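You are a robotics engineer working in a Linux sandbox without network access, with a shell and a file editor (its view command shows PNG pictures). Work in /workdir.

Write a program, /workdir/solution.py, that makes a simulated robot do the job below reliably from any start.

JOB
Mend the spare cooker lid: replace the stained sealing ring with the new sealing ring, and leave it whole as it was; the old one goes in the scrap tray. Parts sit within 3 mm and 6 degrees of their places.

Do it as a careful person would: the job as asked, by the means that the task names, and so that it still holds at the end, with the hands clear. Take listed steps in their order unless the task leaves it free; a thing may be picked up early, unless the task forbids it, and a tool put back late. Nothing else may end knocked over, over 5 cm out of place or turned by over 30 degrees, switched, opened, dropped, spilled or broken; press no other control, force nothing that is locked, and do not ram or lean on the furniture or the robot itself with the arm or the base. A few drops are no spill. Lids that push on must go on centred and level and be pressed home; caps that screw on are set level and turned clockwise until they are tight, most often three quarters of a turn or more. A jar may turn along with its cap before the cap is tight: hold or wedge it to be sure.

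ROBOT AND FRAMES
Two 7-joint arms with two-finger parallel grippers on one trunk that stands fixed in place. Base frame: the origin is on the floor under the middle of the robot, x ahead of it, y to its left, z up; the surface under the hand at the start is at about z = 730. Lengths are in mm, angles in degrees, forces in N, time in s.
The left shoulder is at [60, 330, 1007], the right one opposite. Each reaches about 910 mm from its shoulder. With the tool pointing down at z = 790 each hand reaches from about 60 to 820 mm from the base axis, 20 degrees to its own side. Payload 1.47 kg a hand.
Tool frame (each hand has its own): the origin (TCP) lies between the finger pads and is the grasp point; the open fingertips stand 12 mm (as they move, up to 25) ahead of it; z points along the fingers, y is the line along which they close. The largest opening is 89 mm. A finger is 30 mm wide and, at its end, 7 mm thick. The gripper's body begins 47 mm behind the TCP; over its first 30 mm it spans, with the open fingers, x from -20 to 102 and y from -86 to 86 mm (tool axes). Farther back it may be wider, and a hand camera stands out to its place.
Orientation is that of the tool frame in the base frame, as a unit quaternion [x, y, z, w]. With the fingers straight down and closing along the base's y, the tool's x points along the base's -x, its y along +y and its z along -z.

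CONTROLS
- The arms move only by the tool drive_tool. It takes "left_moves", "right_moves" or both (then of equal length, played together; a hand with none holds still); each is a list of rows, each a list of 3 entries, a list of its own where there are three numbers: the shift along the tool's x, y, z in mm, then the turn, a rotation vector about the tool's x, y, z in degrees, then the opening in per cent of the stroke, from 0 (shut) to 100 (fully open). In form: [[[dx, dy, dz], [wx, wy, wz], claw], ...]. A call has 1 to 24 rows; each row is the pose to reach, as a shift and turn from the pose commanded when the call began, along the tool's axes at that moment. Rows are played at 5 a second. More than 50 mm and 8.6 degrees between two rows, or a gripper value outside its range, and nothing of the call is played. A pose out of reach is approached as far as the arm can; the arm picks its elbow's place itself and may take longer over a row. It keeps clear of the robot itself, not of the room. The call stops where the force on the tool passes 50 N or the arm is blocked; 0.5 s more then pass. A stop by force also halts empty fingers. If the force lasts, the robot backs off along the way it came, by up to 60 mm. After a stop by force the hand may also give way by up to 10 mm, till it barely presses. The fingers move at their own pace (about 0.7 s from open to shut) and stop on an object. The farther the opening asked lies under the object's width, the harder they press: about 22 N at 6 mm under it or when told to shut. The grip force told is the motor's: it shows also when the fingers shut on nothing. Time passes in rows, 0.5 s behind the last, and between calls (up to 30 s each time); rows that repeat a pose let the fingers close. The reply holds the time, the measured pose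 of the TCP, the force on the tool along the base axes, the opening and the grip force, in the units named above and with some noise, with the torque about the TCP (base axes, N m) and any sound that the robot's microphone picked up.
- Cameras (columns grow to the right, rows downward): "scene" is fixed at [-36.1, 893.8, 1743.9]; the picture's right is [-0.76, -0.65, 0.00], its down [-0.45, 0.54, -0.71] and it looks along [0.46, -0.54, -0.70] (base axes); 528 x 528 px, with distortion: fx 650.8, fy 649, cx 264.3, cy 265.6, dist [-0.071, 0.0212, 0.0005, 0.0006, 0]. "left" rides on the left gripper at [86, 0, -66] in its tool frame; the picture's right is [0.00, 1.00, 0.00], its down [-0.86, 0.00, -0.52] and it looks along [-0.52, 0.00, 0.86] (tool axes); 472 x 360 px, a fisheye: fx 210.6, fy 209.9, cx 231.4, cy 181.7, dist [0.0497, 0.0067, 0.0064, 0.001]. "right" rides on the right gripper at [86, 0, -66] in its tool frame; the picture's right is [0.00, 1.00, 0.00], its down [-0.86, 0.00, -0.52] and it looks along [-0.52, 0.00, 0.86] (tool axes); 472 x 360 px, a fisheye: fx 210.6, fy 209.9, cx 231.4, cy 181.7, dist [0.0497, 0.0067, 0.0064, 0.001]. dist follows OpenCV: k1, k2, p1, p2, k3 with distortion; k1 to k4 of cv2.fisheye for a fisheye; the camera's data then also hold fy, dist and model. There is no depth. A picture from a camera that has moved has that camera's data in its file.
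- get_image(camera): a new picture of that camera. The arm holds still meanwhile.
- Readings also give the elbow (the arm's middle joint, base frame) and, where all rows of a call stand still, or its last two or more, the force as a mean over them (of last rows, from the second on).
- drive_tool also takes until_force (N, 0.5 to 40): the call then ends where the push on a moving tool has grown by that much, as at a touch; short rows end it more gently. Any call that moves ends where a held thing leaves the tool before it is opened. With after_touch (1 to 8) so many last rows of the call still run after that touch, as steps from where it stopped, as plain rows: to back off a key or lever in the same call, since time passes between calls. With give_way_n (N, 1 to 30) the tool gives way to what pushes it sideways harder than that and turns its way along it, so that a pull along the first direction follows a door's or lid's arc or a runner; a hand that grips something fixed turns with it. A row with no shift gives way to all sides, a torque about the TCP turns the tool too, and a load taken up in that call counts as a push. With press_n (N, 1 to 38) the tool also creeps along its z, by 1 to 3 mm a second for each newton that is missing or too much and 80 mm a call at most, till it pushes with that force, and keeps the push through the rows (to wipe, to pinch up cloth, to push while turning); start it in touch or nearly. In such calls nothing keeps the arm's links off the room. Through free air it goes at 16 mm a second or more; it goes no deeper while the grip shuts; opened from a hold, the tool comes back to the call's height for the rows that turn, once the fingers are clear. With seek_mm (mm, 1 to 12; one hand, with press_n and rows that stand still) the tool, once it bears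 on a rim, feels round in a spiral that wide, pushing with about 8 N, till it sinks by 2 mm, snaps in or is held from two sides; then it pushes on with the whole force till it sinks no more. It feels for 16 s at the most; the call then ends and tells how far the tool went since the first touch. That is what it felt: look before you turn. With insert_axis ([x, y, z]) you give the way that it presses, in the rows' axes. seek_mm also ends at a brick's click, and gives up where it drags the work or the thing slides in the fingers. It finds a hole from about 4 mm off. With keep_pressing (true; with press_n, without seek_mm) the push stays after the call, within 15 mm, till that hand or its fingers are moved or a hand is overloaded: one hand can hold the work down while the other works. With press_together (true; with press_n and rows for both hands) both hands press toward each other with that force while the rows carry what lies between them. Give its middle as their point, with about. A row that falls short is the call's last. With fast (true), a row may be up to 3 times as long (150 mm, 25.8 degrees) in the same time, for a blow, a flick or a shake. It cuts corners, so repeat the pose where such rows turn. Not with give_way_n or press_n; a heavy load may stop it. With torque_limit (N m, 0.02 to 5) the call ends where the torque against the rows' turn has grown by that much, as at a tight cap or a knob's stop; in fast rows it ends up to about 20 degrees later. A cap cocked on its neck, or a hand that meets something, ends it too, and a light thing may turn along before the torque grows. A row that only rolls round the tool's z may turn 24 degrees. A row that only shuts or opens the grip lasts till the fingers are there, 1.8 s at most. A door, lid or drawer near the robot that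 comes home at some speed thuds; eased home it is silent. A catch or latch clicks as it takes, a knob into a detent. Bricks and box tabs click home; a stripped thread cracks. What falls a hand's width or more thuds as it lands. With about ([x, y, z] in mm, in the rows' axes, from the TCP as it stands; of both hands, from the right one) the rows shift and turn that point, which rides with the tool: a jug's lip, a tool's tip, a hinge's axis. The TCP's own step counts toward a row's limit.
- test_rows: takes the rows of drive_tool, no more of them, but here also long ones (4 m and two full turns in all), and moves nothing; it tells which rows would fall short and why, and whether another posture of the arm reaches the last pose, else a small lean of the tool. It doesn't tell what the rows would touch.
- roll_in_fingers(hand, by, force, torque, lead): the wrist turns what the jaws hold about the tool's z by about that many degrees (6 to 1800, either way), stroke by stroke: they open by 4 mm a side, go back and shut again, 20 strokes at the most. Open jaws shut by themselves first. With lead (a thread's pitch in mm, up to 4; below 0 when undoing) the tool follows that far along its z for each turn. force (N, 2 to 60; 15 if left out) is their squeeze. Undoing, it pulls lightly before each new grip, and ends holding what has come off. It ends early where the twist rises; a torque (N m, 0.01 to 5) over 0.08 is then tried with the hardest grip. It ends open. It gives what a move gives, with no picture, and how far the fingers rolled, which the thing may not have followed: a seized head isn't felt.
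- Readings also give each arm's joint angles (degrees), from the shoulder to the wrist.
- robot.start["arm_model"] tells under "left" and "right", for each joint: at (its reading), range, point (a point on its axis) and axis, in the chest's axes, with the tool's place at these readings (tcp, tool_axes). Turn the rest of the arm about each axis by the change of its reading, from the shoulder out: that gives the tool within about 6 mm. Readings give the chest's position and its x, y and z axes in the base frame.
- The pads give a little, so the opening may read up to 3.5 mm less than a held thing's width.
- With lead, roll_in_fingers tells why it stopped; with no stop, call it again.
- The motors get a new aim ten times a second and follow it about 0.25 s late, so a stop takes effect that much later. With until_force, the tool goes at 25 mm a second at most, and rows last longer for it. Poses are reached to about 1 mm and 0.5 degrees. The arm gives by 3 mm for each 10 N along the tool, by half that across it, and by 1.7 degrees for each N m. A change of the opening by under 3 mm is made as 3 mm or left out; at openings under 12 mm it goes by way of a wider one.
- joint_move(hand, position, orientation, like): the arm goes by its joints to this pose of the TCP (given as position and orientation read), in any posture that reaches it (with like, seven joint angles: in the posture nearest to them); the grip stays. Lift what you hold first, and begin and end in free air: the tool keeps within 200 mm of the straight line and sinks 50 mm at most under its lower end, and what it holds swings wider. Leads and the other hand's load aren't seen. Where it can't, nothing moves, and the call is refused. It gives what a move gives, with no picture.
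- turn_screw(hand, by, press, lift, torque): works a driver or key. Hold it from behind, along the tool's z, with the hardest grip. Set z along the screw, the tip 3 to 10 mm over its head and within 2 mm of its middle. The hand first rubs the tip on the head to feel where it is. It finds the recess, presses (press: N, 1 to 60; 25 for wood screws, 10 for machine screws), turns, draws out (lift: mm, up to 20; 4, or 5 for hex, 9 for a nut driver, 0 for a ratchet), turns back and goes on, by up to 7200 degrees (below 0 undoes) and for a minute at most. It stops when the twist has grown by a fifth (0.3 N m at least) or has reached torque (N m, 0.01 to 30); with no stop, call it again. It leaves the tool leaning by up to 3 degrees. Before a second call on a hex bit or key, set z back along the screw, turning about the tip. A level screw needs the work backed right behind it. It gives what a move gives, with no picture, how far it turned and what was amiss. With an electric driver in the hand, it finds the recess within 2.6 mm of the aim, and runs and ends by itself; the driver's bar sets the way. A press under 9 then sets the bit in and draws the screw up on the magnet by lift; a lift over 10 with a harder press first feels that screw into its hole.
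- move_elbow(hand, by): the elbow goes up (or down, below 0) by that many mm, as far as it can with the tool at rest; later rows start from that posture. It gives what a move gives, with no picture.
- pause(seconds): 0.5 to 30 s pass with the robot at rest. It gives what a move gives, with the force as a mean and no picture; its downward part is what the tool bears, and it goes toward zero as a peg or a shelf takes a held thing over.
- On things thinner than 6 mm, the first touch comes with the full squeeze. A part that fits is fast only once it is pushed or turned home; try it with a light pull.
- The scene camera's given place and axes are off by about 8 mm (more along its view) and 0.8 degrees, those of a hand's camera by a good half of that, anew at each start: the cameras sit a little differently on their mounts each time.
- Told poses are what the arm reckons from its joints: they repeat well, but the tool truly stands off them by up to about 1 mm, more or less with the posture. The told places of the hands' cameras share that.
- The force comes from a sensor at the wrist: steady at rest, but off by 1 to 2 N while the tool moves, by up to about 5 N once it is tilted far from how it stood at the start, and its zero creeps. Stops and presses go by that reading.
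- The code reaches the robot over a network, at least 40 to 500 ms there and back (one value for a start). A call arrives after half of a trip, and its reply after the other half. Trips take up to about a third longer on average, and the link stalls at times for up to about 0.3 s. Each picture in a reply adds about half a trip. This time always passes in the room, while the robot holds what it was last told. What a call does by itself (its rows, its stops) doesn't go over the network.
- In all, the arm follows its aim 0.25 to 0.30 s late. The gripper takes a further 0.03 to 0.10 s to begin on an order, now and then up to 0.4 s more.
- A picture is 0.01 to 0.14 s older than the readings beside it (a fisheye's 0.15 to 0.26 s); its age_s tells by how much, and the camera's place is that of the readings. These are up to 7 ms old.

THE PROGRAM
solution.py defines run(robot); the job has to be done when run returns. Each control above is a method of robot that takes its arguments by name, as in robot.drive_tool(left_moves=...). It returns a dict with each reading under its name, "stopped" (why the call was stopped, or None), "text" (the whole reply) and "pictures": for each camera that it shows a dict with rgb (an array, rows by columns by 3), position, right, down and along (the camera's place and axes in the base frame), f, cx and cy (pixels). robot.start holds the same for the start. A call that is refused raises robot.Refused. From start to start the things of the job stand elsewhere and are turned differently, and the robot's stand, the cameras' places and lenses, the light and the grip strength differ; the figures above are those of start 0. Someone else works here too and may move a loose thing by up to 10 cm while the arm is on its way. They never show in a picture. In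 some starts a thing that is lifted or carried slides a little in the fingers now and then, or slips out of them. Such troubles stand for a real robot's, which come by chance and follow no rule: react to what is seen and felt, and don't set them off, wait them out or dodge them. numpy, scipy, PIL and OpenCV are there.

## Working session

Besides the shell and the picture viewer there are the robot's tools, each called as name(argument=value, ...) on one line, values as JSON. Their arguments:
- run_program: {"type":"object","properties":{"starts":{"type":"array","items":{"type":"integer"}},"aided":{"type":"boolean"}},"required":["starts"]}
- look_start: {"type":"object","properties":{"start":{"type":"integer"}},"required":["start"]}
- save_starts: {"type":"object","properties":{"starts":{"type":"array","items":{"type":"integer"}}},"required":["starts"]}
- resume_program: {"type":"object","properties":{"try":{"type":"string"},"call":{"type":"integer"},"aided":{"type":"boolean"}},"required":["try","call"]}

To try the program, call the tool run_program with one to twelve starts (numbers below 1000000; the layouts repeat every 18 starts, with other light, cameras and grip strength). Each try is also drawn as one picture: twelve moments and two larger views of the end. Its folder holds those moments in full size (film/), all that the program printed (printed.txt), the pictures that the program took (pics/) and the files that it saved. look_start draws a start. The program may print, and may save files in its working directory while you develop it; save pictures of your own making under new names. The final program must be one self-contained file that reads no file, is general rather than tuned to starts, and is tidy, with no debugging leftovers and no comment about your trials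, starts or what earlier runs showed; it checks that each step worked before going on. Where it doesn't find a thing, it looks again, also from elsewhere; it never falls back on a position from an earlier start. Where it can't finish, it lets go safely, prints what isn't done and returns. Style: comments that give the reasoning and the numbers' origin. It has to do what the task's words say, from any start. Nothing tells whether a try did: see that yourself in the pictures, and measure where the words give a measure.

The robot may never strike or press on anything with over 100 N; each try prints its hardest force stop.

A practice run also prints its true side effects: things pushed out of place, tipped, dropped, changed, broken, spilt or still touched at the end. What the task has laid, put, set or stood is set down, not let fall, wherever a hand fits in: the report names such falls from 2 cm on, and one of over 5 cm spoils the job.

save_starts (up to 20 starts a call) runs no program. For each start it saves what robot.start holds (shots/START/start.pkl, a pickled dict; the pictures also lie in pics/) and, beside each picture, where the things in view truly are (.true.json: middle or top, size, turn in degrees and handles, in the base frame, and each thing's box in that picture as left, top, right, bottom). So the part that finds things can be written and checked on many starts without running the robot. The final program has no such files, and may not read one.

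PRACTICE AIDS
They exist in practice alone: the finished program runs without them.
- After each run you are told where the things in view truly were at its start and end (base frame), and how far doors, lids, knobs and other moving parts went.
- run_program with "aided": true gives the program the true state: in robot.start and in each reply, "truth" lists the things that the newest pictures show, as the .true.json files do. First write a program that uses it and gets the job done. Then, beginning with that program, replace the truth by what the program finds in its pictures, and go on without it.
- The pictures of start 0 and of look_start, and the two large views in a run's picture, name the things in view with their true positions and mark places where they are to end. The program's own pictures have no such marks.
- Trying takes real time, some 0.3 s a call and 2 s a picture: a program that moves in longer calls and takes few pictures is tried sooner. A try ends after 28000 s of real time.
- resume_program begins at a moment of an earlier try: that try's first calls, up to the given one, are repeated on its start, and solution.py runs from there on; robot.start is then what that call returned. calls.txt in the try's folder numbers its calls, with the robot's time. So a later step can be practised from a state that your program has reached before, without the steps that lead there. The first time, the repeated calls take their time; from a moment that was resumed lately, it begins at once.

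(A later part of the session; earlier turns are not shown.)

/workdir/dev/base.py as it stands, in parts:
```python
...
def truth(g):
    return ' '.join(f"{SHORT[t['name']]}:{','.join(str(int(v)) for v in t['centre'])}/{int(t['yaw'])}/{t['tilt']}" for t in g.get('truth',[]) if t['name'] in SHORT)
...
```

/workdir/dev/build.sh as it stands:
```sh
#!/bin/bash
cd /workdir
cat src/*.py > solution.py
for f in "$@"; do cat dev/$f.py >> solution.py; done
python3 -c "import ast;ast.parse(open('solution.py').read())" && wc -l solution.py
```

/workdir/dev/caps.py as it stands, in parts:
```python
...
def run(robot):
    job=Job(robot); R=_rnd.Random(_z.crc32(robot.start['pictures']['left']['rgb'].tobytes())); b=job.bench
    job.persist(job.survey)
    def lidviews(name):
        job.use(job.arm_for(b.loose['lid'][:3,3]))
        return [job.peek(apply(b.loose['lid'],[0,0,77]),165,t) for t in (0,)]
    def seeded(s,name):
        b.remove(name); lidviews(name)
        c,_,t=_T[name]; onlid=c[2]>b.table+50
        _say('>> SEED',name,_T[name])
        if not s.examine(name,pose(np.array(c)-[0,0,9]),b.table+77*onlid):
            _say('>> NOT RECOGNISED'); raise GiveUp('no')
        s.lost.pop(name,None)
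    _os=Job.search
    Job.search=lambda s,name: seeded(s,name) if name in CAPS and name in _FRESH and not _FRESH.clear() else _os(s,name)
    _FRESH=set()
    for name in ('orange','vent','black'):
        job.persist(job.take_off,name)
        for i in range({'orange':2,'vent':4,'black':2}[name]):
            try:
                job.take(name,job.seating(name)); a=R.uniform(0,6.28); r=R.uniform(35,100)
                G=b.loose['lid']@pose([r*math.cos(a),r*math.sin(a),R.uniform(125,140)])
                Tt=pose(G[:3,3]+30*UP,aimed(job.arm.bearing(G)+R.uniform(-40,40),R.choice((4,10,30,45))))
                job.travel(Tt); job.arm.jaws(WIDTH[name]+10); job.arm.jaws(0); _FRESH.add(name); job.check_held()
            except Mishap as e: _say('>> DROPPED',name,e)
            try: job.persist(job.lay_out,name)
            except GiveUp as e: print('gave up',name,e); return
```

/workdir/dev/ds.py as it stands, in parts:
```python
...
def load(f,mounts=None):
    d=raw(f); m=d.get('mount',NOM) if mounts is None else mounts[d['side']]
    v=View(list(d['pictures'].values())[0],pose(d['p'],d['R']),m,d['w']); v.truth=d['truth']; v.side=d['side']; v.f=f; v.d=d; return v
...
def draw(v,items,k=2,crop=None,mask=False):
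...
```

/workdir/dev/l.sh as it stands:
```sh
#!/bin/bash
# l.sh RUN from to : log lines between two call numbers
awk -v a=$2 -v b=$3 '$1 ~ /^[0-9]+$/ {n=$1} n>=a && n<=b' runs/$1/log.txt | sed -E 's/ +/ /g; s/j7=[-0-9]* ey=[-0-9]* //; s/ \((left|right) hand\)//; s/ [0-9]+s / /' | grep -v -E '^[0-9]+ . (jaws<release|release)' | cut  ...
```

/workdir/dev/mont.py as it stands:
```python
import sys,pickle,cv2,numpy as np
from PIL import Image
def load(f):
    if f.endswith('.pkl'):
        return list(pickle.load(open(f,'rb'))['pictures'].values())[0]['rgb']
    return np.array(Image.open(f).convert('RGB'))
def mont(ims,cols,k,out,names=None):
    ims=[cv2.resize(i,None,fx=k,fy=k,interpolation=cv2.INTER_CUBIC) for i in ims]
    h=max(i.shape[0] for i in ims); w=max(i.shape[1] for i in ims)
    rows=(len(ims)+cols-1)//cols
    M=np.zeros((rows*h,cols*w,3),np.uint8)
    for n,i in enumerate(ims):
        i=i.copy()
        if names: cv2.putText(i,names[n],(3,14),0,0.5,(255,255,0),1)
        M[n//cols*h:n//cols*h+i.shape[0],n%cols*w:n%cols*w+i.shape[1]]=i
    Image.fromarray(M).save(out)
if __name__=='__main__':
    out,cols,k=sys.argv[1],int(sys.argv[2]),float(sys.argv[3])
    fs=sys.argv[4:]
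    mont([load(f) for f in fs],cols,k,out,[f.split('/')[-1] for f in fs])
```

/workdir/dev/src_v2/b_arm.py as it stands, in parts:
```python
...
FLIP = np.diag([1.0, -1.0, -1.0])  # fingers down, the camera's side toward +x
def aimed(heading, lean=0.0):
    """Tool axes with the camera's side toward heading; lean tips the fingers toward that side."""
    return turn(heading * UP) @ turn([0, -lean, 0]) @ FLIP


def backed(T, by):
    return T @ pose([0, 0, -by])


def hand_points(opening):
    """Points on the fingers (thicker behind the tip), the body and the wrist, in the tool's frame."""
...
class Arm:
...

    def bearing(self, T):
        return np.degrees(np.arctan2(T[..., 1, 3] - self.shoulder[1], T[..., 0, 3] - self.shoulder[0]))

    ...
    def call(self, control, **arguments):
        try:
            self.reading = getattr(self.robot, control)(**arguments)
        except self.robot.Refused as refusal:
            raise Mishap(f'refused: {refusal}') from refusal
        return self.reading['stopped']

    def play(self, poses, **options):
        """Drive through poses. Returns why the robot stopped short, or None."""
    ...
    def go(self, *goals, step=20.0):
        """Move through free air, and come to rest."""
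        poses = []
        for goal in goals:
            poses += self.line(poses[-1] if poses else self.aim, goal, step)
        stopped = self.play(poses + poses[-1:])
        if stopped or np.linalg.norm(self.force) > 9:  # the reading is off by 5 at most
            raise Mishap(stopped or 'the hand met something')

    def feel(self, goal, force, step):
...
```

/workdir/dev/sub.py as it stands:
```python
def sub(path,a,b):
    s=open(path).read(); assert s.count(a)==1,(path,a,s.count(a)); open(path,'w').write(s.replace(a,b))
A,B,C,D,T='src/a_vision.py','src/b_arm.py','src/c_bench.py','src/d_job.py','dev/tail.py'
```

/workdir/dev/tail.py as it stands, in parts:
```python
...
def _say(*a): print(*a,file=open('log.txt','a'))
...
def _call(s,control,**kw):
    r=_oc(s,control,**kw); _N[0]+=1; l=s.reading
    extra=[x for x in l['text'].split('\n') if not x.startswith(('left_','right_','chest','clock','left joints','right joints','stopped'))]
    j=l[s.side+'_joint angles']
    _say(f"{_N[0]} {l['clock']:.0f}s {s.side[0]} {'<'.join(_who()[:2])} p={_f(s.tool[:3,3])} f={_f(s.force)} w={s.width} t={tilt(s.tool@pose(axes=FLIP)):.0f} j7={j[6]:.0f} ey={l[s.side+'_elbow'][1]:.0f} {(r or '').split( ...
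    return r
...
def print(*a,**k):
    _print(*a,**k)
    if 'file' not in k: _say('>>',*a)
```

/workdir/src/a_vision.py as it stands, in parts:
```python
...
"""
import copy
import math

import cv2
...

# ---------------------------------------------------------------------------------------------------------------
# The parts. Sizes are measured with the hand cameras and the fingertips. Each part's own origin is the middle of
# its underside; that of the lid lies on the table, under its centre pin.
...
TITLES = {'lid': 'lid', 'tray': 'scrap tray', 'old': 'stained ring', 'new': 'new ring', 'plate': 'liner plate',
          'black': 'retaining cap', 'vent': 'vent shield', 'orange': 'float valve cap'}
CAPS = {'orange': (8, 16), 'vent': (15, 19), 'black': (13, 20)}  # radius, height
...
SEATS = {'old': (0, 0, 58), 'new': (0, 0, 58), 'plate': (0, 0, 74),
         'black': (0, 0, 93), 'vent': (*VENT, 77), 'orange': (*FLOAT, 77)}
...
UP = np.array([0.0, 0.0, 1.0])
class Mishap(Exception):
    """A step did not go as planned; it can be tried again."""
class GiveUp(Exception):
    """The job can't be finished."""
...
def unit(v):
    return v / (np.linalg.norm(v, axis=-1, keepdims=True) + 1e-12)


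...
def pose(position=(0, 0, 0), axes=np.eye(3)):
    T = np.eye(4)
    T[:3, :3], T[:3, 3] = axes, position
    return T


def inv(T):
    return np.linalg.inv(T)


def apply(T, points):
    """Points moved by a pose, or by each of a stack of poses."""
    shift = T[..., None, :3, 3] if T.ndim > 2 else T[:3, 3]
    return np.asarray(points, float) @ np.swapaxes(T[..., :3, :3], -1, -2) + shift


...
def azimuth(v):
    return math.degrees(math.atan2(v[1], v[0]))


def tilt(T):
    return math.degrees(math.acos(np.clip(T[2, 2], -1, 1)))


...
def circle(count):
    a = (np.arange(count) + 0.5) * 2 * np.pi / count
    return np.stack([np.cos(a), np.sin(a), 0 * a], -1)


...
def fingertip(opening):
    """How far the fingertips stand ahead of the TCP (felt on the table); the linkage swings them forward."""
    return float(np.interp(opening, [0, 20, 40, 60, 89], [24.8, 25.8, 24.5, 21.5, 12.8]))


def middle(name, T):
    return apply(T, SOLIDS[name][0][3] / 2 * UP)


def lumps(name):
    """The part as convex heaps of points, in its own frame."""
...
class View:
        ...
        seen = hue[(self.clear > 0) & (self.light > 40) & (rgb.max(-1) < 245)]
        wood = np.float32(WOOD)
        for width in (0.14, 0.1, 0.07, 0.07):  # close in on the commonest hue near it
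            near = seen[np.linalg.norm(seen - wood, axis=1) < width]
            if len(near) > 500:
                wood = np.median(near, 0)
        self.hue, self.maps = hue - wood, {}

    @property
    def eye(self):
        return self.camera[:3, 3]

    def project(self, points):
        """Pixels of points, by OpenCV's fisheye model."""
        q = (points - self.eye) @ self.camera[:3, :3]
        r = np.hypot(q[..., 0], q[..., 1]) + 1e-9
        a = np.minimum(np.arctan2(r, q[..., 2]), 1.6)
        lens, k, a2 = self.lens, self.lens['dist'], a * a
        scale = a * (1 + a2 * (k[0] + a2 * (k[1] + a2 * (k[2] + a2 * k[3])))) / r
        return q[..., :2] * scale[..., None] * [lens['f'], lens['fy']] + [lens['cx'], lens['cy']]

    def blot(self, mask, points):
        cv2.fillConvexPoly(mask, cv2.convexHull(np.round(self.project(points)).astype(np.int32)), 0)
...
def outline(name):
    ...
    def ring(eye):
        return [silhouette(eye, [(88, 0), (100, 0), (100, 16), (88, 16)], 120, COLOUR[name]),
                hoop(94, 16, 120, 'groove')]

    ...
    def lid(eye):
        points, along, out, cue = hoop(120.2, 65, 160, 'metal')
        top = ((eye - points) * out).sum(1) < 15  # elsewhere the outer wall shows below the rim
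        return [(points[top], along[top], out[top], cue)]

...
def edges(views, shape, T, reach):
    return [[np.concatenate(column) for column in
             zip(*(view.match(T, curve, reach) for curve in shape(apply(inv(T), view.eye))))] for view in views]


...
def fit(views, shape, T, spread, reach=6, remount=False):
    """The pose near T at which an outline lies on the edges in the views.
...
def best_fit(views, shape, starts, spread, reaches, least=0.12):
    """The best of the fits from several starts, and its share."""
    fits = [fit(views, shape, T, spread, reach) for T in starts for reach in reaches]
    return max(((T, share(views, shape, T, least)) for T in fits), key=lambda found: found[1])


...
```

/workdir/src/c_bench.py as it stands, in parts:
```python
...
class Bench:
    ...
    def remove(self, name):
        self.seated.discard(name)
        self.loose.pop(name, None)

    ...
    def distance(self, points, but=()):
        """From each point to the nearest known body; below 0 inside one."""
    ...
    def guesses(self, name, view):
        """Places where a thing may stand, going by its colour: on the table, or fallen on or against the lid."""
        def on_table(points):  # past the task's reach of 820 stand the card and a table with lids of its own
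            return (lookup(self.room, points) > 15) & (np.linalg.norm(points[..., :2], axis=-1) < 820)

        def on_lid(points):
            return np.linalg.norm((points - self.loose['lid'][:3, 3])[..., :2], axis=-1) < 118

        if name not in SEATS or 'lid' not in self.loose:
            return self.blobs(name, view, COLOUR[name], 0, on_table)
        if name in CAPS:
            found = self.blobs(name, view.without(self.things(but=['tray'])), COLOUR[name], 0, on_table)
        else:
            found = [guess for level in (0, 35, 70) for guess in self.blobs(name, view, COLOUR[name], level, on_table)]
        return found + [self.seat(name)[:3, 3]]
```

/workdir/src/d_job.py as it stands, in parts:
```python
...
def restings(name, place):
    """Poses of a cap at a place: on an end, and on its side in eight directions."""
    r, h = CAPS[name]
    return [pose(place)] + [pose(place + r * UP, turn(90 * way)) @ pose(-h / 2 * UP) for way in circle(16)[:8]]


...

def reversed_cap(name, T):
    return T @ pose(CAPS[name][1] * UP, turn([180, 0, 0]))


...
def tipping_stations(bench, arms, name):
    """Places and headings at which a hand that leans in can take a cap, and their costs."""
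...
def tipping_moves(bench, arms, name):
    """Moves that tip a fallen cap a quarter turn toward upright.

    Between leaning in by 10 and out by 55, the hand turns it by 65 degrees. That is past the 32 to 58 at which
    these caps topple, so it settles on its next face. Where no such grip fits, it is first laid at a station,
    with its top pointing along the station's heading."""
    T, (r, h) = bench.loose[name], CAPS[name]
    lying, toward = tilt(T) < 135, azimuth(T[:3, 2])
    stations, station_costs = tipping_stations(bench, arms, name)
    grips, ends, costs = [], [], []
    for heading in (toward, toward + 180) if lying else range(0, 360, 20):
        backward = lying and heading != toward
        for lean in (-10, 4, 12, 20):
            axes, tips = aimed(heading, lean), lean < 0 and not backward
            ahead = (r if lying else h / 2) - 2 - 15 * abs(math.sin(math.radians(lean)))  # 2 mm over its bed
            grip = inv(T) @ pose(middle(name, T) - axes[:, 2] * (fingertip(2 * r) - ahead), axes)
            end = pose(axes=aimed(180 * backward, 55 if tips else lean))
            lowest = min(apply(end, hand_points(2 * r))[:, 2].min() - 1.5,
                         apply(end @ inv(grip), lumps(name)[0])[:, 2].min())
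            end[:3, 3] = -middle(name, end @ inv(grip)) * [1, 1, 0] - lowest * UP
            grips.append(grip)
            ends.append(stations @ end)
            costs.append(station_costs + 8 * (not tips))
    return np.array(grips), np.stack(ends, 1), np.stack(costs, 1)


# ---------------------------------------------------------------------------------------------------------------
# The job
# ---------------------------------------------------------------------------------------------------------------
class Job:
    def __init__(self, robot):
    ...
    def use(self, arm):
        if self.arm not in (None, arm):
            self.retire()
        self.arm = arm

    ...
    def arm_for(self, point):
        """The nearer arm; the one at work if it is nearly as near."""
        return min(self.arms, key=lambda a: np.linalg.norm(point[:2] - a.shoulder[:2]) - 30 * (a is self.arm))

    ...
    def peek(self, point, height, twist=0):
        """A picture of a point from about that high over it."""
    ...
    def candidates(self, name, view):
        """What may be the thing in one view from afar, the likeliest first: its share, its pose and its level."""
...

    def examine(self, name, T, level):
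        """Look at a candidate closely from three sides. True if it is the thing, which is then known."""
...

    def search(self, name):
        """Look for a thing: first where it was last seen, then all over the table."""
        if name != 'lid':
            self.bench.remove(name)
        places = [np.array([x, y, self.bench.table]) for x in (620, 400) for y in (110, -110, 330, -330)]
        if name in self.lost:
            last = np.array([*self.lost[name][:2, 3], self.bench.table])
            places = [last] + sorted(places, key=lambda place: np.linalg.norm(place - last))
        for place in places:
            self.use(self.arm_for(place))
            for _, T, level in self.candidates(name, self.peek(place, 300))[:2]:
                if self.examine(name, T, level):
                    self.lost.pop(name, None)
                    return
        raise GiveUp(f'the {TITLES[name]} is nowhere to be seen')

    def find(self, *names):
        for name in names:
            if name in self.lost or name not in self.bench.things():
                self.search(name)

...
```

```bash
cd /workdir && sed -n 118,137p runs/022_start0/log.txt | sed -E 's/ +/ /g' | cut -c1-260; echo; grep -n -B12 -A2 '^111 ' runs/022_start7/log.txt | sed -E 's/ +/ /g' | cut -c1-150; python3 - <<'E'
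import pickle,glob
f=sorted(glob.glob('shots/*/start.pkl'))[0]; s=pickle.load(open(f,'rb')); import json
print(json.dumps(s['arm_model']['left'])[:1500])
E
```

```text
83 165s l travel<peek p=369.5,124.9,802.1 f=-0.2,-0.2,0.1 w=88.3 t=0 j7=82 ey=301 
84 pic peek<examine<search 
 recognise orange 3 q=0.91 err=-0.1,0.1,-1.0 dyaw=90.5 tilt=90.0/90
 plan orange right twist=25>26 lean=80 open=30 to=399,157,739
85 169s l travel<retire p=350.6,330.3,1217.4 f=-0.2,-0.2,-0.1 w=88.3 t=0 j7=-15 ey=328 
86 170s l unwind<retire p=350.0,329.8,1217.3 f=-0.1,-0.2,-0.1 w=88.3 t=0 j7=-15 ey=328 J=[-0.9, -27.9, 0.5, 101.0, 0.4, 107.1, -15.1]
87 175s r travel<take p=399.2,171.2,793.8 f=-0.1,0.5,0.3 w=30.4 t=10 j7=-10 ey=-156 
88 pic take 
 confirm orange q=1.00 err=0.6,0.2,-1.0 dyaw=90.3 tilt=90.0/90
89 176s r take p=401.6,166.9,780.5 f=-0.1,0.3,0.4 w=30.4 t=10 j7=-10 ey=-154 
90 179s r feel<take p=401.6,162.4,758.4 f=0.0,0.2,0.4 w=30.4 t=10 j7=-10 ey=-153 
91 180s r jaws<take p=401.6,162.4,758.5 f=-0.2,0.3,0.4 w=13.9 t=10 j7=-10 ey=-153 
92 181s r take p=401.2,162.8,771.1 f=-0.3,0.3,0.1 w=13.9 t=10 j7=-10 ey=-155 orange:400,159,751/170/90
93 185s r travel<set_down p=396.8,142.4,774.5 f=0.7,-1.8,0.7 w=13.9 t=55 j7=-24 ey=-270 orange:399,158,762/139/155
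94 188s r feel<set_down p=397.0,142.4,757.3 f=0.9,-1.8,1.6 w=13.9 t=55 j7=-25 ey=-265 row 14 (right hand): TOUCH orange:400,158,745/139/155
95 190s r jaws<withdraw p=396.9,142.4,757.3 f=1.1,-1.9,0.9 w=25.6 t=55 j7=-25 ey=-265 orange:399,153,738/136/180
96 191s r withdraw<release p=394.8,131.1,764.9 f=0.4,-2.0,0.8 w=25.6 t=55 j7=-24 ey=-274 
97 192s r withdraw<release p=391.9,114.6,776.6 f=0.5,-2.0,0.5 w=25.6 t=55 j7=-23 ey=-288 
98 193s r travel<retire p=392.1,114.5,807.0 f=0.4,-2.5,0.5 w=25.6 t=55 j7=-20 ey=-299 
99 197s r travel<retire p=377.7,-38.9,947.2 f=0.0,-1.1,0.6 w=88.3 t=36 j7=21 ey=-490 row 9 (right hand): the arm was blocked (forearm on something outside) the right forearm leant on something, up to 47 N hardest press of base, trunk or arm so far: 45 N stops 

139- confirm orange q=0.82 err=0.9,-0.3,0.1 dyaw=-68.0 tilt=180.0/180
140-100 212s r take p=445.2,-119.2,781.7 f=0.4,-0.2,-0.2 w=29.6 t=10 j7=58 ey=-289 
141-101 214s r feel<take p=443.5,-116.6,759.8 f=0.1,-0.3,-0.1 w=29.6 t=10 j7=58 ey=-285 
142-102 216s r jaws<take p=443.6,-116.7,759.9 f=0.0,-0.1,0.2 w=13.7 t=10 j7=57 ey=-285 orange:440,-114,738/-10/180
143-103 217s r take p=443.4,-116.6,772.1 f=0.3,0.0,-0.2 w=13.7 t=10 j7=57 ey=-288 orange:440,-114,751/-10/180
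144-104 223s r travel<set_down p=434.0,57.3,796.0 f=-0.9,-0.6,1.7 w=13.7 t=41 j7=140 ey=-238 orange:445,66,779/81/129
145-105 225s r travel<set_down p=430.6,104.9,775.0 f=-0.6,-1.2,1.5 w=13.2 t=55 j7=133 ey=-324 orange:439,120,762/100/115
146-106 229s r feel<set_down p=430.9,104.4,756.8 f=-0.3,-1.2,2.3 w=13.2 t=55 j7=116 ey=-358 row 15 (right hand): TOUCH orange:439,119,744/100/115
147-107 230s r jaws<withdraw p=430.8,104.4,756.8 f=-0.7,-0.9,1.7 w=25.2 t=55 j7=116 ey=-358 orange:437,115,738/156/87
148-108 232s r withdraw<release p=425.5,94.2,765.1 f=-0.5,-1.2,1.6 w=25.2 t=55 j7=116 ey=-367 
149-109 233s r withdraw<release p=417.2,80.2,776.1 f=-0.6,-1.1,1.6 w=25.2 t=55 j7=113 ey=-387 
150-110 234s r travel<retire p=417.0,80.2,782.8 f=-0.5,-1.2,1.7 w=25.2 t=55 j7=113 ey=-388 
151:111 240s r travel<retire p=350.8,-328.5,1218.7 f=0.0,0.0,-0.1 w=88.8 t=0 j7=24 ey=-516 
152-112 244s r unwind<retire p=349.6,-330.0,1217.4 f=-0.3,0.1,0.2 w=88.8 t=0 j7=-15 ey=-330 J=[0.1, -27.9, -0.1, 101.0, 0.0, 107.0, -14.9]
153-113 247s l travel<peek p=439.3,111.9,964.2 f=-0.1,-0.1,0.3 w=88.8 t=0 j7=-2 ey=310 
{"at": [62.81, -18.73, -34.16, 119.68, -10.71, 76.17, -147.35], "range": [[-175.0, 175.0], [-116.0, 118.0], [-175.0, 175.0], [-3.0, 181.0], [-175.0, 175.0], [-95.0, 178.0], [-175.0, 175.0]], "point": [[60.0, 330.0, 0.0], [60.0, 330.0, 0.0], [17.0, 413.7, 277.5], [62.0, 390.6, 291.4], [365.1, 213.4, 283.9], [365.1, 213.4, 283.9], [429.2, 172.4, 186.9]], "axis": [[0.0, 0.0, -1.0], [0.8895, 0.457, 0.0], [0.1468, -0.2856, -0.947], [0.4929, 0.8512, -0.1803], [-0.8178, 0.524, 0.2381], [0.5396, 0.8419, 0.0002], [-0.001, 0.0004, 1.0]], "slides": [false, false, false, false, false, false, false], "tcp": [429.4, 172.3, 37.1], "tool_axes": [[-1.0, 0.0, -0.001], [0.0, 1.0, -0.0004], [0.001, -0.0004,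 -1.0]]}
```

```bash
cd /workdir && cp -r src dev/src_v3 && python3 - <<'E'
exec(open('dev/sub.py').read())
sub(C,'''        def on_lid(points):
            return np.linalg.norm((points - self.loose['lid'][:3, 3])[..., :2], axis=-1) < 118

''','')
sub(C,'''"""Places where a thing may stand, going by its colour: on the table, or fallen on or against the lid."""''','''"""Places where a thing may stand, going by its colour; a big part may also lie on or against the lid."""''')
sub(D,'''def reversed_cap(name, T):''','''def strays(bench, name, views):
    """What may be a cap that fell on the lid: its share, its pose and its level, the likeliest first.

    Colour is no guide on bare metal, so all places are tried: on the plate, and in the gutter round the ring."""
    shape, span = outline(name), range(-108, 109, 9)
    places = np.vstack([[(x, y, 77) for x in span for y in span if math.hypot(x, y) < 100], 110 * circle(72) + 65 * UP])
    starts = [(T, place[2]) for place in apply(bench.loose['lid'], places) for T in restings(name, place)
              if bench.distance(middle(name, T)) > 2]
    edgy = [sum(found[3].sum() for found in edges(views, shape, T, 4)) for T, _ in starts]
    fits = [(*best_fit(views, shape, [starts[i][0]], [8, 8, 1, 0, 0, 12], [6], 0.6)[::-1], starts[i][1])
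            for i in np.argsort(edgy)[-200:]]
    return sorted((each for each in fits if each[0] > 0.3 and bench.distance(middle(name, each[1])) > 2),
                  key=lambda each: -each[0])


def reversed_cap(name, T):''')
E
cat > dev/t21.py <<'E'
exec(open('dev/ds.py').read())
for run in sorted(glob.glob(sys.argv[1])):
    L=open(run+'/log.txt').read().split('\n')
    for i,l in enumerate(L):
        if 'SEED' not in l: continue
        k=l.split()[2]; n=int(L[i-1].split()[0]); fs=[f for f in sorted(glob.glob(run+'/*.pkl')) if int(f.split('/')[-1][:3])>=n][:4]
        vs=[load(f) for f in fs]; v=vs[0]; c=np.array(v.truth[k][0],float)
        if c[2]<780: continue
        b=Bench(); b.table=v.d['table']; b.seated=v.d['seated']; b.loose={a:T for a,T in v.d['things'].items() if a not in b.seated}
        t=time.process_time(); res=strays(b,k,[vs[0],vs[1],vs[3]])
        d=[np.linalg.norm(middle(k,r[1])[:2]-c[:2]) for r in res]
        print(run[9:],k,v.truth[k],'good',[round(r[0],2) for r,e in zip(res,d) if e<7][:2],'bad',[round(r[0],2) for r,e in zip(res,d) if e>=7][:3],f'{time.process_time()-t:.0f}s',flush=True)
E
nproc; for r in 0 12 13 2 4 7; do OMP_NUM_THREADS=1 python3 dev/t21.py runs/022_start$r > /tmp/o$r.txt 2>&1 & done; wait; cat /tmp/o{0,12,13,2,4,7}.txt
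```

```text
2
start0 orange ([687.0, 46.0, 815.0], -143.0, 90) good [0.85, 0.85] bad [] 22s
start12 orange ([625.0, -8.0, 815.0], -83.0, 0) good [0.93, 0.37] bad [] 22s
start12 orange ([568.0, -7.0, 815.0], -36.0, 0) good [0.89, 0.88] bad [] 19s
start12 vent ([607.0, 116.0, 817.0], -99.0, 0) good [0.7, 0.62] bad [0.45, 0.44, 0.43] 26s
start12 vent ([544.0, 24.0, 817.0], -77.0, 0) good [0.6, 0.41] bad [0.47, 0.45, 0.45] 23s
start12 vent ([574.0, 63.0, 817.0], -87.0, 0) good [0.61, 0.61] bad [0.44, 0.44, 0.43] 22s
start12 vent ([515.0, 17.0, 817.0], -81.0, 0) good [0.79, 0.78] bad [0.48, 0.45, 0.43] 26s
start12 black ([527.0, 9.0, 817.0], -87.0, 0) good [0.88, 0.86] bad [0.34, 0.31] 20s
start12 black ([592.0, 0.0, 820.0], 174.0, 86) good [0.74, 0.65] bad [] 16s
start13 orange ([506.0, 48.0, 802.0], -101.0, 117) good [0.51, 0.51] bad [0.38] 22s
start2 orange ([739.0, 1.0, 802.0], -75.0, 79) good [0.71, 0.7] bad [] 22s
start4 orange ([483.0, 5.0, 815.0], -72.0, 0) good [0.92, 0.91] bad [] 21s
start4 orange ([607.0, -3.0, 815.0], -105.0, 0) good [0.93, 0.36] bad [] 20s
start4 vent ([599.0, 21.0, 817.0], -109.0, 0) good [0.31] bad [0.5, 0.46, 0.46] 24s
start4 vent ([610.0, 17.0, 817.0], -135.0, 0) good [0.57, 0.4] bad [0.51, 0.5, 0.49] 23s
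start4 vent ([514.0, 14.0, 817.0], -106.0, 0) good [0.65, 0.4] bad [0.43, 0.42, 0.4] 25s
start4 vent ([504.0, 38.0, 817.0], -48.0, 0) good [0.53, 0.45] bad [0.42, 0.42, 0.41] 27s
start4 black ([479.0, 22.0, 817.0], 40.0, 0) good [0.78, 0.77] bad [] 18s
start7 orange ([703.0, 61.0, 815.0], -43.0, 90) good [0.73, 0.7] bad [] 21s
start7 orange ([698.0, -80.0, 815.0], -92.0, 87) good [0.67, 0.65] bad [] 19s
```

```bash
cd /workdir && cat > dev/t22.py <<'E'
exec(open('dev/ds.py').read())
ims=[]
for run in sorted(glob.glob(sys.argv[1])):
    L=open(run+'/log.txt').read().split('\n')
    for i,l in enumerate(L):
        if 'SEED vent' not in l: continue
        k=l.split()[2]; n=int(L[i-1].split()[0]); fs=[f for f in sorted(glob.glob(run+'/*.pkl')) if int(f.split('/')[-1][:3])>=n][:4]
        vs=[load(f) for f in fs]; v=vs[0]; c=np.array(v.truth[k][0],float)
        if c[2]<780: continue
        b=Bench(); b.table=v.d['table']; b.seated=v.d['seated']; b.loose={a:T for a,T in v.d['things'].items() if a not in b.seated}
        W=[vs[0],vs[1],vs[3]]
        res=strays(b,k,W)
        print(c,[(round(r[0],2),apply(inv(b.loose['lid']),middle(k,r[1])).round().tolist(),round(tilt(r[1]))) for r in res[:5]])
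        for w in W: ims.append(draw(w,[(outline(k),res[0][1])],k=2,crop=(apply(b.loose['lid'],[0,0,77]),120)))
        if len(ims)>=6: break
cv2.imwrite('/tmp/a.png',cv2.cvtColor(np.vstack([np.hstack(ims[i:i+3]) for i in (0,3)]),cv2.COLOR_RGB2BGR))
E
python3 dev/t22.py runs/022_start4
```

```text
[599.  21. 817.] [(0.5, [63.0, 65.0, 92.0], 90), (0.46, [63.0, 64.0, 92.0], 90), (0.46, [46.0, 75.0, 92.0], 90), (0.46, [54.0, 71.0, 92.0], 90), (0.45, [72.0, 52.0, 93.0], 90)]
[610.  17. 817.] [(0.57, [61.0, 27.0, 85.0], 0), (0.51, [71.0, 63.0, 92.0], 90), (0.5, [54.0, 80.0, 91.0], 90), (0.49, [73.0, 55.0, 92.0], 90), (0.48, [64.0, 71.0, 91.0], 90)]
```

View /tmp/a.png

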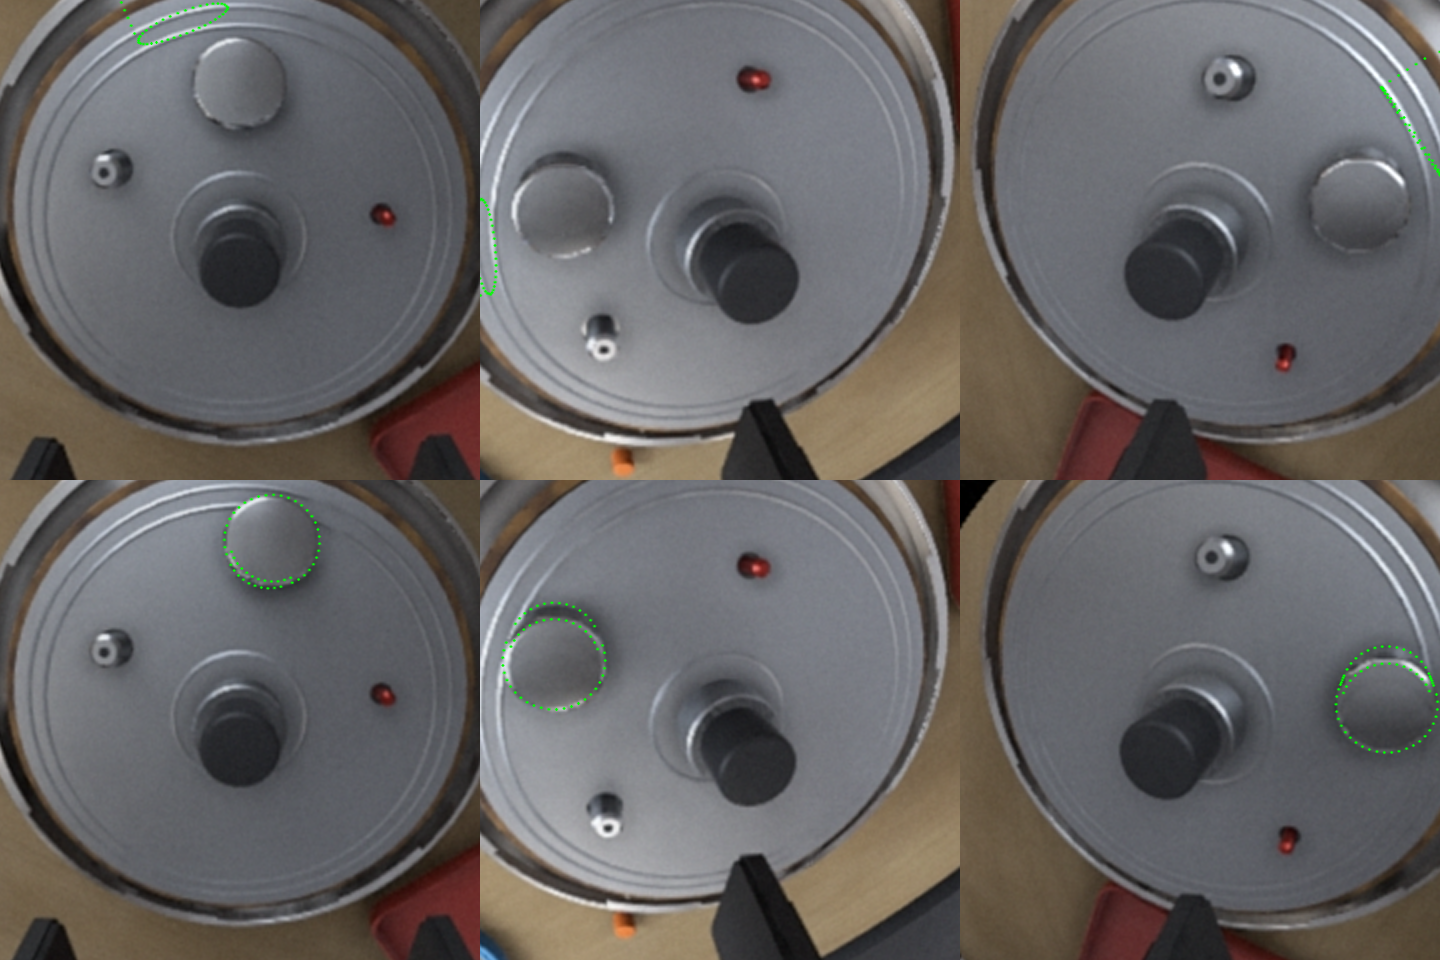

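```bash
cd /workdir && python3 - <<'E'
exec(open('dev/sub.py').read())
s=open(D).read(); a=s.index('def strays('); b=s.index('def reversed_cap(')
s=s[:a]+'''def strays(bench, name, views):
    """What may be a cap that fell on the lid: its share, its pose and its level, the likeliest first.

    Colour is no guide on bare metal, so all places are tried: on the plate, and in the gutter round the ring.
    Of the many poses on its side, only those with most edges near them are worth a fit."""
    shape, span = outline(name), range(-108, 109, 9)
    places = np.vstack([[(x, y, 77) for x in span for y in span if math.hypot(x, y) < 100], 110 * circle(72) + 65 * UP])
    starts = [(T, place[2]) for place in apply(bench.loose['lid'], places) for T in restings(name, place)]
    edgy = [np.inf if tilt(T) < 1 else sum(f[3].sum() for f in edges(views, shape, T, 4)) for T, _ in starts]
    fits = [(*best_fit(views, shape, [starts[i][0]], [8, 8, 1, 0, 0, 12], [9], 0.6)[::-1], starts[i][1])
            for i in np.argsort(edgy)[-len(places) - 150:]]
    return sorted((each for each in fits if each[0] > 0.3 and bench.distance(middle(name, each[1])) > 2),
                  key=lambda each: -each[0])


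'''+s[b:]
open(D,'w').write(s)
E
for r in 12 4; do OMP_NUM_THREADS=1 python3 dev/t21.py runs/022_start$r > /tmp/o$r.txt 2>&1 & done; wait; cat /tmp/o{12,4}.txt
```

```text
start12 orange ([625.0, -8.0, 815.0], -83.0, 0) good [0.93, 0.92] bad [] 28s
start12 orange ([568.0, -7.0, 815.0], -36.0, 0) good [0.89, 0.89] bad [] 22s
start12 vent ([607.0, 116.0, 817.0], -99.0, 0) good [0.69, 0.62] bad [0.47, 0.46, 0.44] 36s
start12 vent ([544.0, 24.0, 817.0], -77.0, 0) good [0.6, 0.59] bad [0.51, 0.48, 0.47] 32s
start12 vent ([574.0, 63.0, 817.0], -87.0, 0) good [0.61, 0.6] bad [0.44, 0.44, 0.44] 36s
start12 vent ([515.0, 17.0, 817.0], -81.0, 0) good [0.78, 0.78] bad [0.47, 0.45, 0.42] 33s
start12 black ([527.0, 9.0, 817.0], -87.0, 0) good [0.87, 0.86] bad [0.3] 21s
start12 black ([592.0, 0.0, 820.0], 174.0, 86) good [0.78, 0.75] bad [] 19s
start4 orange ([483.0, 5.0, 815.0], -72.0, 0) good [0.92, 0.92] bad [] 28s
start4 orange ([607.0, -3.0, 815.0], -105.0, 0) good [0.94, 0.93] bad [] 22s
start4 vent ([599.0, 21.0, 817.0], -109.0, 0) good [0.62, 0.61] bad [0.47, 0.46, 0.46] 29s
start4 vent ([610.0, 17.0, 817.0], -135.0, 0) good [0.66, 0.64] bad [0.5, 0.49, 0.49] 29s
start4 vent ([514.0, 14.0, 817.0], -106.0, 0) good [0.66, 0.65] bad [0.42, 0.4, 0.4] 38s
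start4 vent ([504.0, 38.0, 817.0], -48.0, 0) good [0.65, 0.64] bad [0.43, 0.42, 0.42] 38s
start4 black ([479.0, 22.0, 817.0], 40.0, 0) good [0.78, 0.78] bad [0.32, 0.31, 0.31] 25s
```

```bash
cd /workdir && python3 - <<'E'
exec(open('dev/sub.py').read())
s=open(D).read(); a=s.index('    def search(self, name):'); b=s.index('    def find(self, *names):')
s=s[:a]+'''    def sightings(self, name):
        """What may be a thing: near where it was last seen, then (a cap) on the lid, then all over the table."""
        places = [np.array([x, y, self.bench.table]) for x in (620, 400) for y in (110, -110, 330, -330)]
        if name in self.lost:
            last = np.array([*self.lost[name][:2, 3], self.bench.table])
            places = [last] + sorted(places, key=lambda place: np.linalg.norm(place - last))
        for place in places:
            self.use(self.arm_for(place))
            yield from self.candidates(name, self.peek(place, 300))[:2]
            if name in CAPS and place is places[0]:
                centre = apply(self.bench.loose['lid'], SEATS['plate'])
                self.use(self.arm_for(centre))
                yield from strays(self.bench, name, [self.peek(centre, 165, twist) for twist in (-75, 0, 75)])[:1]

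    def search(self, name):
        if name != 'lid':
            self.bench.remove(name)
        if not any(self.examine(name, T, level) for _, T, level in self.sightings(name)):
            raise GiveUp(f'the {TITLES[name]} is nowhere to be seen')
        self.lost.pop(name, None)

'''+s[b:]
a=s.index('    T, (r, h) = bench.loose[name], CAPS[name]\n    lying'); b=s.index('# ---------------------------------------------------------------------------------------------------------------\n# The job')
s=s[:a]+'''    T, (r, h) = bench.loose[name], CAPS[name]
    lying = tilt(T) < 135
    toward = azimuth(T[:3, 2])
    stations, station_costs = tipping_stations(bench, arms, name)
    # A cap that is as high as it is wide can also be taken by its ends.
    turns = range(0, 360, 90 if h == 2 * r else 180) if lying else range(0, 360, 20)
    grips, ends, costs = [], [], []
    for angle, lean, (aside, spare) in itertools.product(turns, (-10, 4, 12, 20), ((0, 2), (9, 2), (-9, 2), (0, 8))):
        axes, tips = aimed(toward + angle, lean), lean < 0 and not (lying and angle)
        ahead = (r if lying else h / 2) - spare - 15 * abs(math.sin(math.radians(lean)))  # spare: tips over its bed
        if ahead + 12 * abs(math.sin(math.radians(lean))) < 3:  # the pads must reach past its middle
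            continue
        grip = inv(T) @ pose(middle(name, T) + axes @ [aside, 0, ahead - fingertip(2 * r)], axes)
        end = pose(axes=aimed(angle * lying, 55 if tips else lean))
        lowest = min(apply(end, hand_points(2 * r))[:, 2].min() - 1.5,
                     apply(end @ inv(grip), lumps(name)[0])[:, 2].min())
        end[:3, 3] = -middle(name, end @ inv(grip)) * [1, 1, 0] - lowest * UP
        grips.append(grip)
        ends.append(stations @ end)
        costs.append(station_costs + 8 * (not tips) + 9 * ((aside, spare) != (0, 2)))
    return np.array(grips), np.stack(ends, 1), np.stack(costs, 1)


'''+s[b:]
open(D,'w').write(s)
sub(A,'import copy\nimport math','import copy\nimport itertools\nimport math')
sub(B,'''        stopped = self.play(poses + poses[-1:])
        if stopped or np.linalg.norm(self.force) > 9:  # the reading is off by 5 at most
            raise Mishap(stopped or 'the hand met something')
''','''        poses.append(poses[-1])
        # A hand that leans far drags the elbow aside as it moves, so it goes in short legs with a check after each.
        leg = 2 if max(tilt(T @ pose(axes=FLIP)) for T in poses) > 30 else len(poses)
        for i in range(0, len(poses), leg):
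            stopped = self.play(poses[i:i + leg])
            if self.splay > 45:
                self.call('move_elbow', hand=self.side, by=200)
            if stopped or np.linalg.norm(self.force) > 9:  # the reading is off by 5 at most
                raise Mishap(stopped or 'the hand met something')
''')
sub(B,'''    def bearing(self, T):''','''    @property
    def splay(self):
        """How far the elbow stands beside the upright plane through shoulder and wrist."""
        across = unit(np.cross(backed(self.tool, 247)[:3, 3] - self.shoulder, UP))
        return abs((self.reading[self.side + '_elbow'] - self.shoulder) @ across)

    def bearing(self, T):''')
sub(T,"""ey={l[s.side+'_elbow'][1]:.0f} ""","""ey={l[s.side+'_elbow'][1]:.0f} sp={s.splay:.0f}{' ELBOW' if control=='move_elbow' else ''} """)
s=open('dev/caps.py').read()
a=s.index('    def lidviews'); b=s.index("    for name in ('orange','vent','black'):")
s=s[:a]+s[b:].replace(" _FRESH.add(name);","").replace("{'orange':2,'vent':4,'black':2}","{'orange':2,'vent':2,'black':2}").replace("except Mishap as e: _say('>> DROPPED',name,e)","except Mishap as e: _say('>> DROPPED',name,e)")
open('dev/caps.py','w').write(s)
E
cat dev/caps.py; dev/build.sh tail caps; sed -i 's/j7=\[-0-9\]\* ey=\[-0-9\]\* /j7=[-0-9]* /' dev/l.sh
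```

```text
# ---- drop caps on the lid again and again; pictures for the search, and recovery seeded by the truth
import random as _rnd, zlib as _z
def run(robot):
    job=Job(robot); R=_rnd.Random(_z.crc32(robot.start['pictures']['left']['rgb'].tobytes())); b=job.bench
    job.persist(job.survey)
    for name in ('orange','vent','black'):
        job.persist(job.take_off,name)
        for i in range({'orange':2,'vent':2,'black':2}[name]):
            try:
                job.take(name,job.seating(name)); a=R.uniform(0,6.28); r=R.uniform(35,100)
                G=b.loose['lid']@pose([r*math.cos(a),r*math.sin(a),R.uniform(125,140)])
                Tt=pose(G[:3,3]+30*UP,aimed(job.arm.bearing(G)+R.uniform(-40,40),R.choice((4,10,30,45))))
                job.travel(Tt); job.arm.jaws(WIDTH[name]+10); job.arm.jaws(0); job.check_held()
            except Mishap as e: _say('>> DROPPED',name,e)
            try: job.persist(job.lay_out,name)
            except GiveUp as e: print('gave up',name,e); return
1577 solution.py
```

```bash
cd /workdir && python3 - <<'E'
exec(open('dev/sub.py').read())
sub(B,'''        poses.append(poses[-1])
        # A hand''','''        # A hand''')
sub(B,'''        leg = 2 if max(tilt(T @ pose(axes=FLIP)) for T in poses) > 30 else len(poses)
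        for i in range(0, len(poses), leg):
            stopped = self.play(poses[i:i + leg])
            if self.splay > 45:
                self.call('move_elbow', hand=self.side, by=200)
''','''        rows = 2 if max(tilt(T @ pose(axes=FLIP)) for T in poses) > 30 else len(poses)
        for leg in (poses[i:i + rows] for i in range(0, len(poses), rows)):
            stopped = self.play(leg + leg[-1:])
            if self.splay > 45:
                self.call('move_elbow', hand=self.side, by=200)
                self.aim = self.tool
''')
E
dev/build.sh tail caps
```

```text
1577 solution.py
```

run_program(starts=[0,2,7,13], aided=true)

```text
start 0: the program ran to its end; ended at 293 s after 155 calls; force stops 0; side effects: none; picture: runs/023_start0/film.png
truly, at the start (base frame, mm): new sealing ring middle [512.0, 322.0, 738.0], turned 60.0 degrees; liner plate middle [600.0, 40.0, 814.0], turned -90.0 degrees; liner retaining cap middle [600.0, 40.0, 833.0], turned -90.0 degrees; vent shield middle [600.0, 96.0, 817.0], turned -90.0 degrees; float valve cap middle [640.0, 0.0, 815.0], turned -90.0 degrees; stained sealing ring middle [600.0, 40.0, 796.0], turned -90.0 degrees; scrap top [625.0, -281.0, 734.0], turned -83.0 degrees; spare cooker lid middle [600.0, 40.0, 787.0], turned -90.0 degrees
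truly, at the end (base frame, mm): new sealing ring middle [512.0, 322.0, 738.0], turned 60.0 degrees; liner plate middle [600.0, 40.0, 814.0], turned -90.0 degrees; liner retaining cap middle [600.0, 40.0, 833.0], turned -90.0 degrees; vent shield middle [600.0, 96.0, 817.0], turned -90.0 degrees; float valve cap middle [398.0, 154.0, 738.0], turned -9.0 degrees; stained sealing ring middle [599.0, 40.0, 796.0], turned -90.0 degrees; scrap top [625.0, -281.0, 734.0], turned -83.0 degrees
float valve cap: the arm fell short; trying again
float valve cap: the arm fell short; trying again
float valve cap: the arm fell short; trying again
float valve cap: the arm fell short; trying again
float valve cap: the arm fell short; trying again
float valve cap: the arm fell short; trying again
float valve cap: the arm fell short; trying again
float valve cap: the arm fell short; trying again
gave up orange the float valve cap kept going wrong

start 2: the program ran to its end; ended at 172 s after 75 calls; force stops 0; side effects: none; picture: runs/023_start2/film.png
truly, at the start (base frame, mm): new sealing ring middle [631.0, 294.0, 738.0], turned 117.0 degrees; liner plate middle [650.0, -60.0, 814.0], turned -90.0 degrees; liner retaining cap middle [650.0, -60.0, 833.0], turned -90.0 degrees; vent shield middle [650.0, -4.0, 817.0], turned -90.0 degrees; float valve cap middle [690.0, -100.0, 815.0], turned -90.0 degrees; stained sealing ring middle [650.0, -60.0, 796.0], turned -90.0 degrees; scrap top [587.0, -329.0, 734.0], turned -89.0 degrees; scrap tray middle [587.0, -329.0, 740.0], turned -89.0 degrees; spare cooker lid middle [650.0, -60.0, 787.0], turned -90.0 degrees
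truly, at the end (base frame, mm): new sealing ring middle [631.0, 294.0, 738.0], turned 117.0 degrees; liner plate middle [650.0, -60.0, 814.0], turned -90.0 degrees; liner retaining cap middle [650.0, -60.0, 833.0], turned -90.0 degrees; vent shield middle [650.0, -4.0, 817.0], turned -90.0 degrees; float valve cap middle [738.0, 2.0, 803.0], turned -68.0 degrees; stained sealing ring middle [650.0, -60.0, 796.0], turned -90.0 degrees; scrap top [587.0, -329.0, 734.0], turned -89.0 degrees; spare cooker lid middle [650.0, -60.0, 787.0], turned -90.0 degrees; leaflet middle [915.0, 29.0, 863.0], turned -91.0 degrees; scrap tray middle [587.0, -329.0, 740.0], turned -89.0 degrees
gave up orange no hand fits around the float valve cap

start 7: the program ran to its end; ended at 433 s after 228 calls; force stops 0; side effects: none; picture: runs/023_start7/film.png
truly, at the start (base frame, mm): new sealing ring middle [655.0, 289.0, 738.0], turned -82.0 degrees; liner plate middle [650.0, -10.0, 814.0], turned -90.0 degrees; liner retaining cap middle [650.0, -10.0, 833.0], turned -90.0 degrees; vent shield middle [650.0, 46.0, 817.0], turned -90.0 degrees; float valve cap middle [690.0, -50.0, 815.0], turned -90.0 degrees; stained sealing ring middle [650.0, -10.0, 796.0], turned -90.0 degrees; scrap top [610.0, -276.0, 734.0], turned -86.0 degrees; spare cooker lid middle [650.0, -10.0, 787.0], turned -90.0 degrees
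truly, at the end (base frame, mm): new sealing ring middle [655.0, 289.0, 738.0], turned -82.0 degrees; liner plate middle [650.0, -10.0, 814.0], turned -90.0 degrees; liner retaining cap middle [650.0, -10.0, 833.0], turned -90.0 degrees; vent shield middle [650.0, 46.0, 817.0], turned -90.0 degrees; float valve cap middle [438.0, 116.0, 738.0], turned -44.0 degrees; stained sealing ring middle [650.0, -10.0, 796.0], turned -90.0 degrees; scrap top [610.0, -276.0, 734.0], turned -86.0 degrees
float valve cap: the float valve cap is not where it was; trying again
float valve cap: the arm fell short; trying again
float valve cap: the arm fell short; trying again
float valve cap: the arm fell short; trying again
float valve cap: the arm fell short; trying again
float valve cap: the arm fell short; trying again
float valve cap: the arm fell short; trying again
float valve cap: the arm fell short; trying again
gave up orange the float valve cap kept going wrong

start 13: the program ran to its end; ended at 969 s after 434 calls; force stops 0; side effects: none; picture: runs/023_start13/film.png
truly, at the start (base frame, mm): new sealing ring middle [524.0, 314.0, 738.0], turned -59.0 degrees; liner plate middle [600.0, -10.0, 814.0], turned -90.0 degrees; liner retaining cap middle [600.0, -10.0, 833.0], turned -90.0 degrees; vent shield middle [600.0, 46.0, 817.0], turned -90.0 degrees; float valve cap middle [640.0, -50.0, 815.0], turned -90.0 degrees; stained sealing ring middle [600.0, -10.0, 796.0], turned -90.0 degrees; scrap top [587.0, -283.0, 734.0], turned -82.0 degrees; scrap tray middle [587.0, -283.0, 740.0], turned -82.0 degrees; spare cooker lid middle [600.0, -10.0, 787.0], turned -90.0 degrees
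truly, at the end (base frame, mm): new sealing ring middle [524.0, 314.0, 738.0], turned -59.0 degrees; liner plate middle [600.0, -10.0, 814.0], turned -90.0 degrees; liner retaining cap middle [600.0, -10.0, 833.0], turned -90.0 degrees; vent shield middle [361.0, -80.0, 745.0], turned 0.0 degrees; float valve cap middle [398.0, -154.0, 738.0], turned 104.0 degrees; stained sealing ring middle [600.0, -10.0, 796.0], turned -90.0 degrees; scrap top [587.0, -283.0, 734.0], turned -82.0 degrees; spare cooker lid middle [600.0, -10.0, 787.0], turned -90.0 degrees; scrap tray middle [587.0, -283.0, 740.0], turned -82.0 degrees
vent shield: the vent shield is not where it was; trying again
vent shield: the vent shield is not where it was; trying again
vent shield: the vent shield is not where it was; trying again
vent shield: the vent shield is not where it was; trying again
vent shield: the vent shield is not where it was; trying again
vent shield: the vent shield is not where it was; trying again
vent shield: the vent shield is not where it was; trying again
vent shield: the vent shield is not where it was; trying again
gave up vent the vent shield kept going wrong
```

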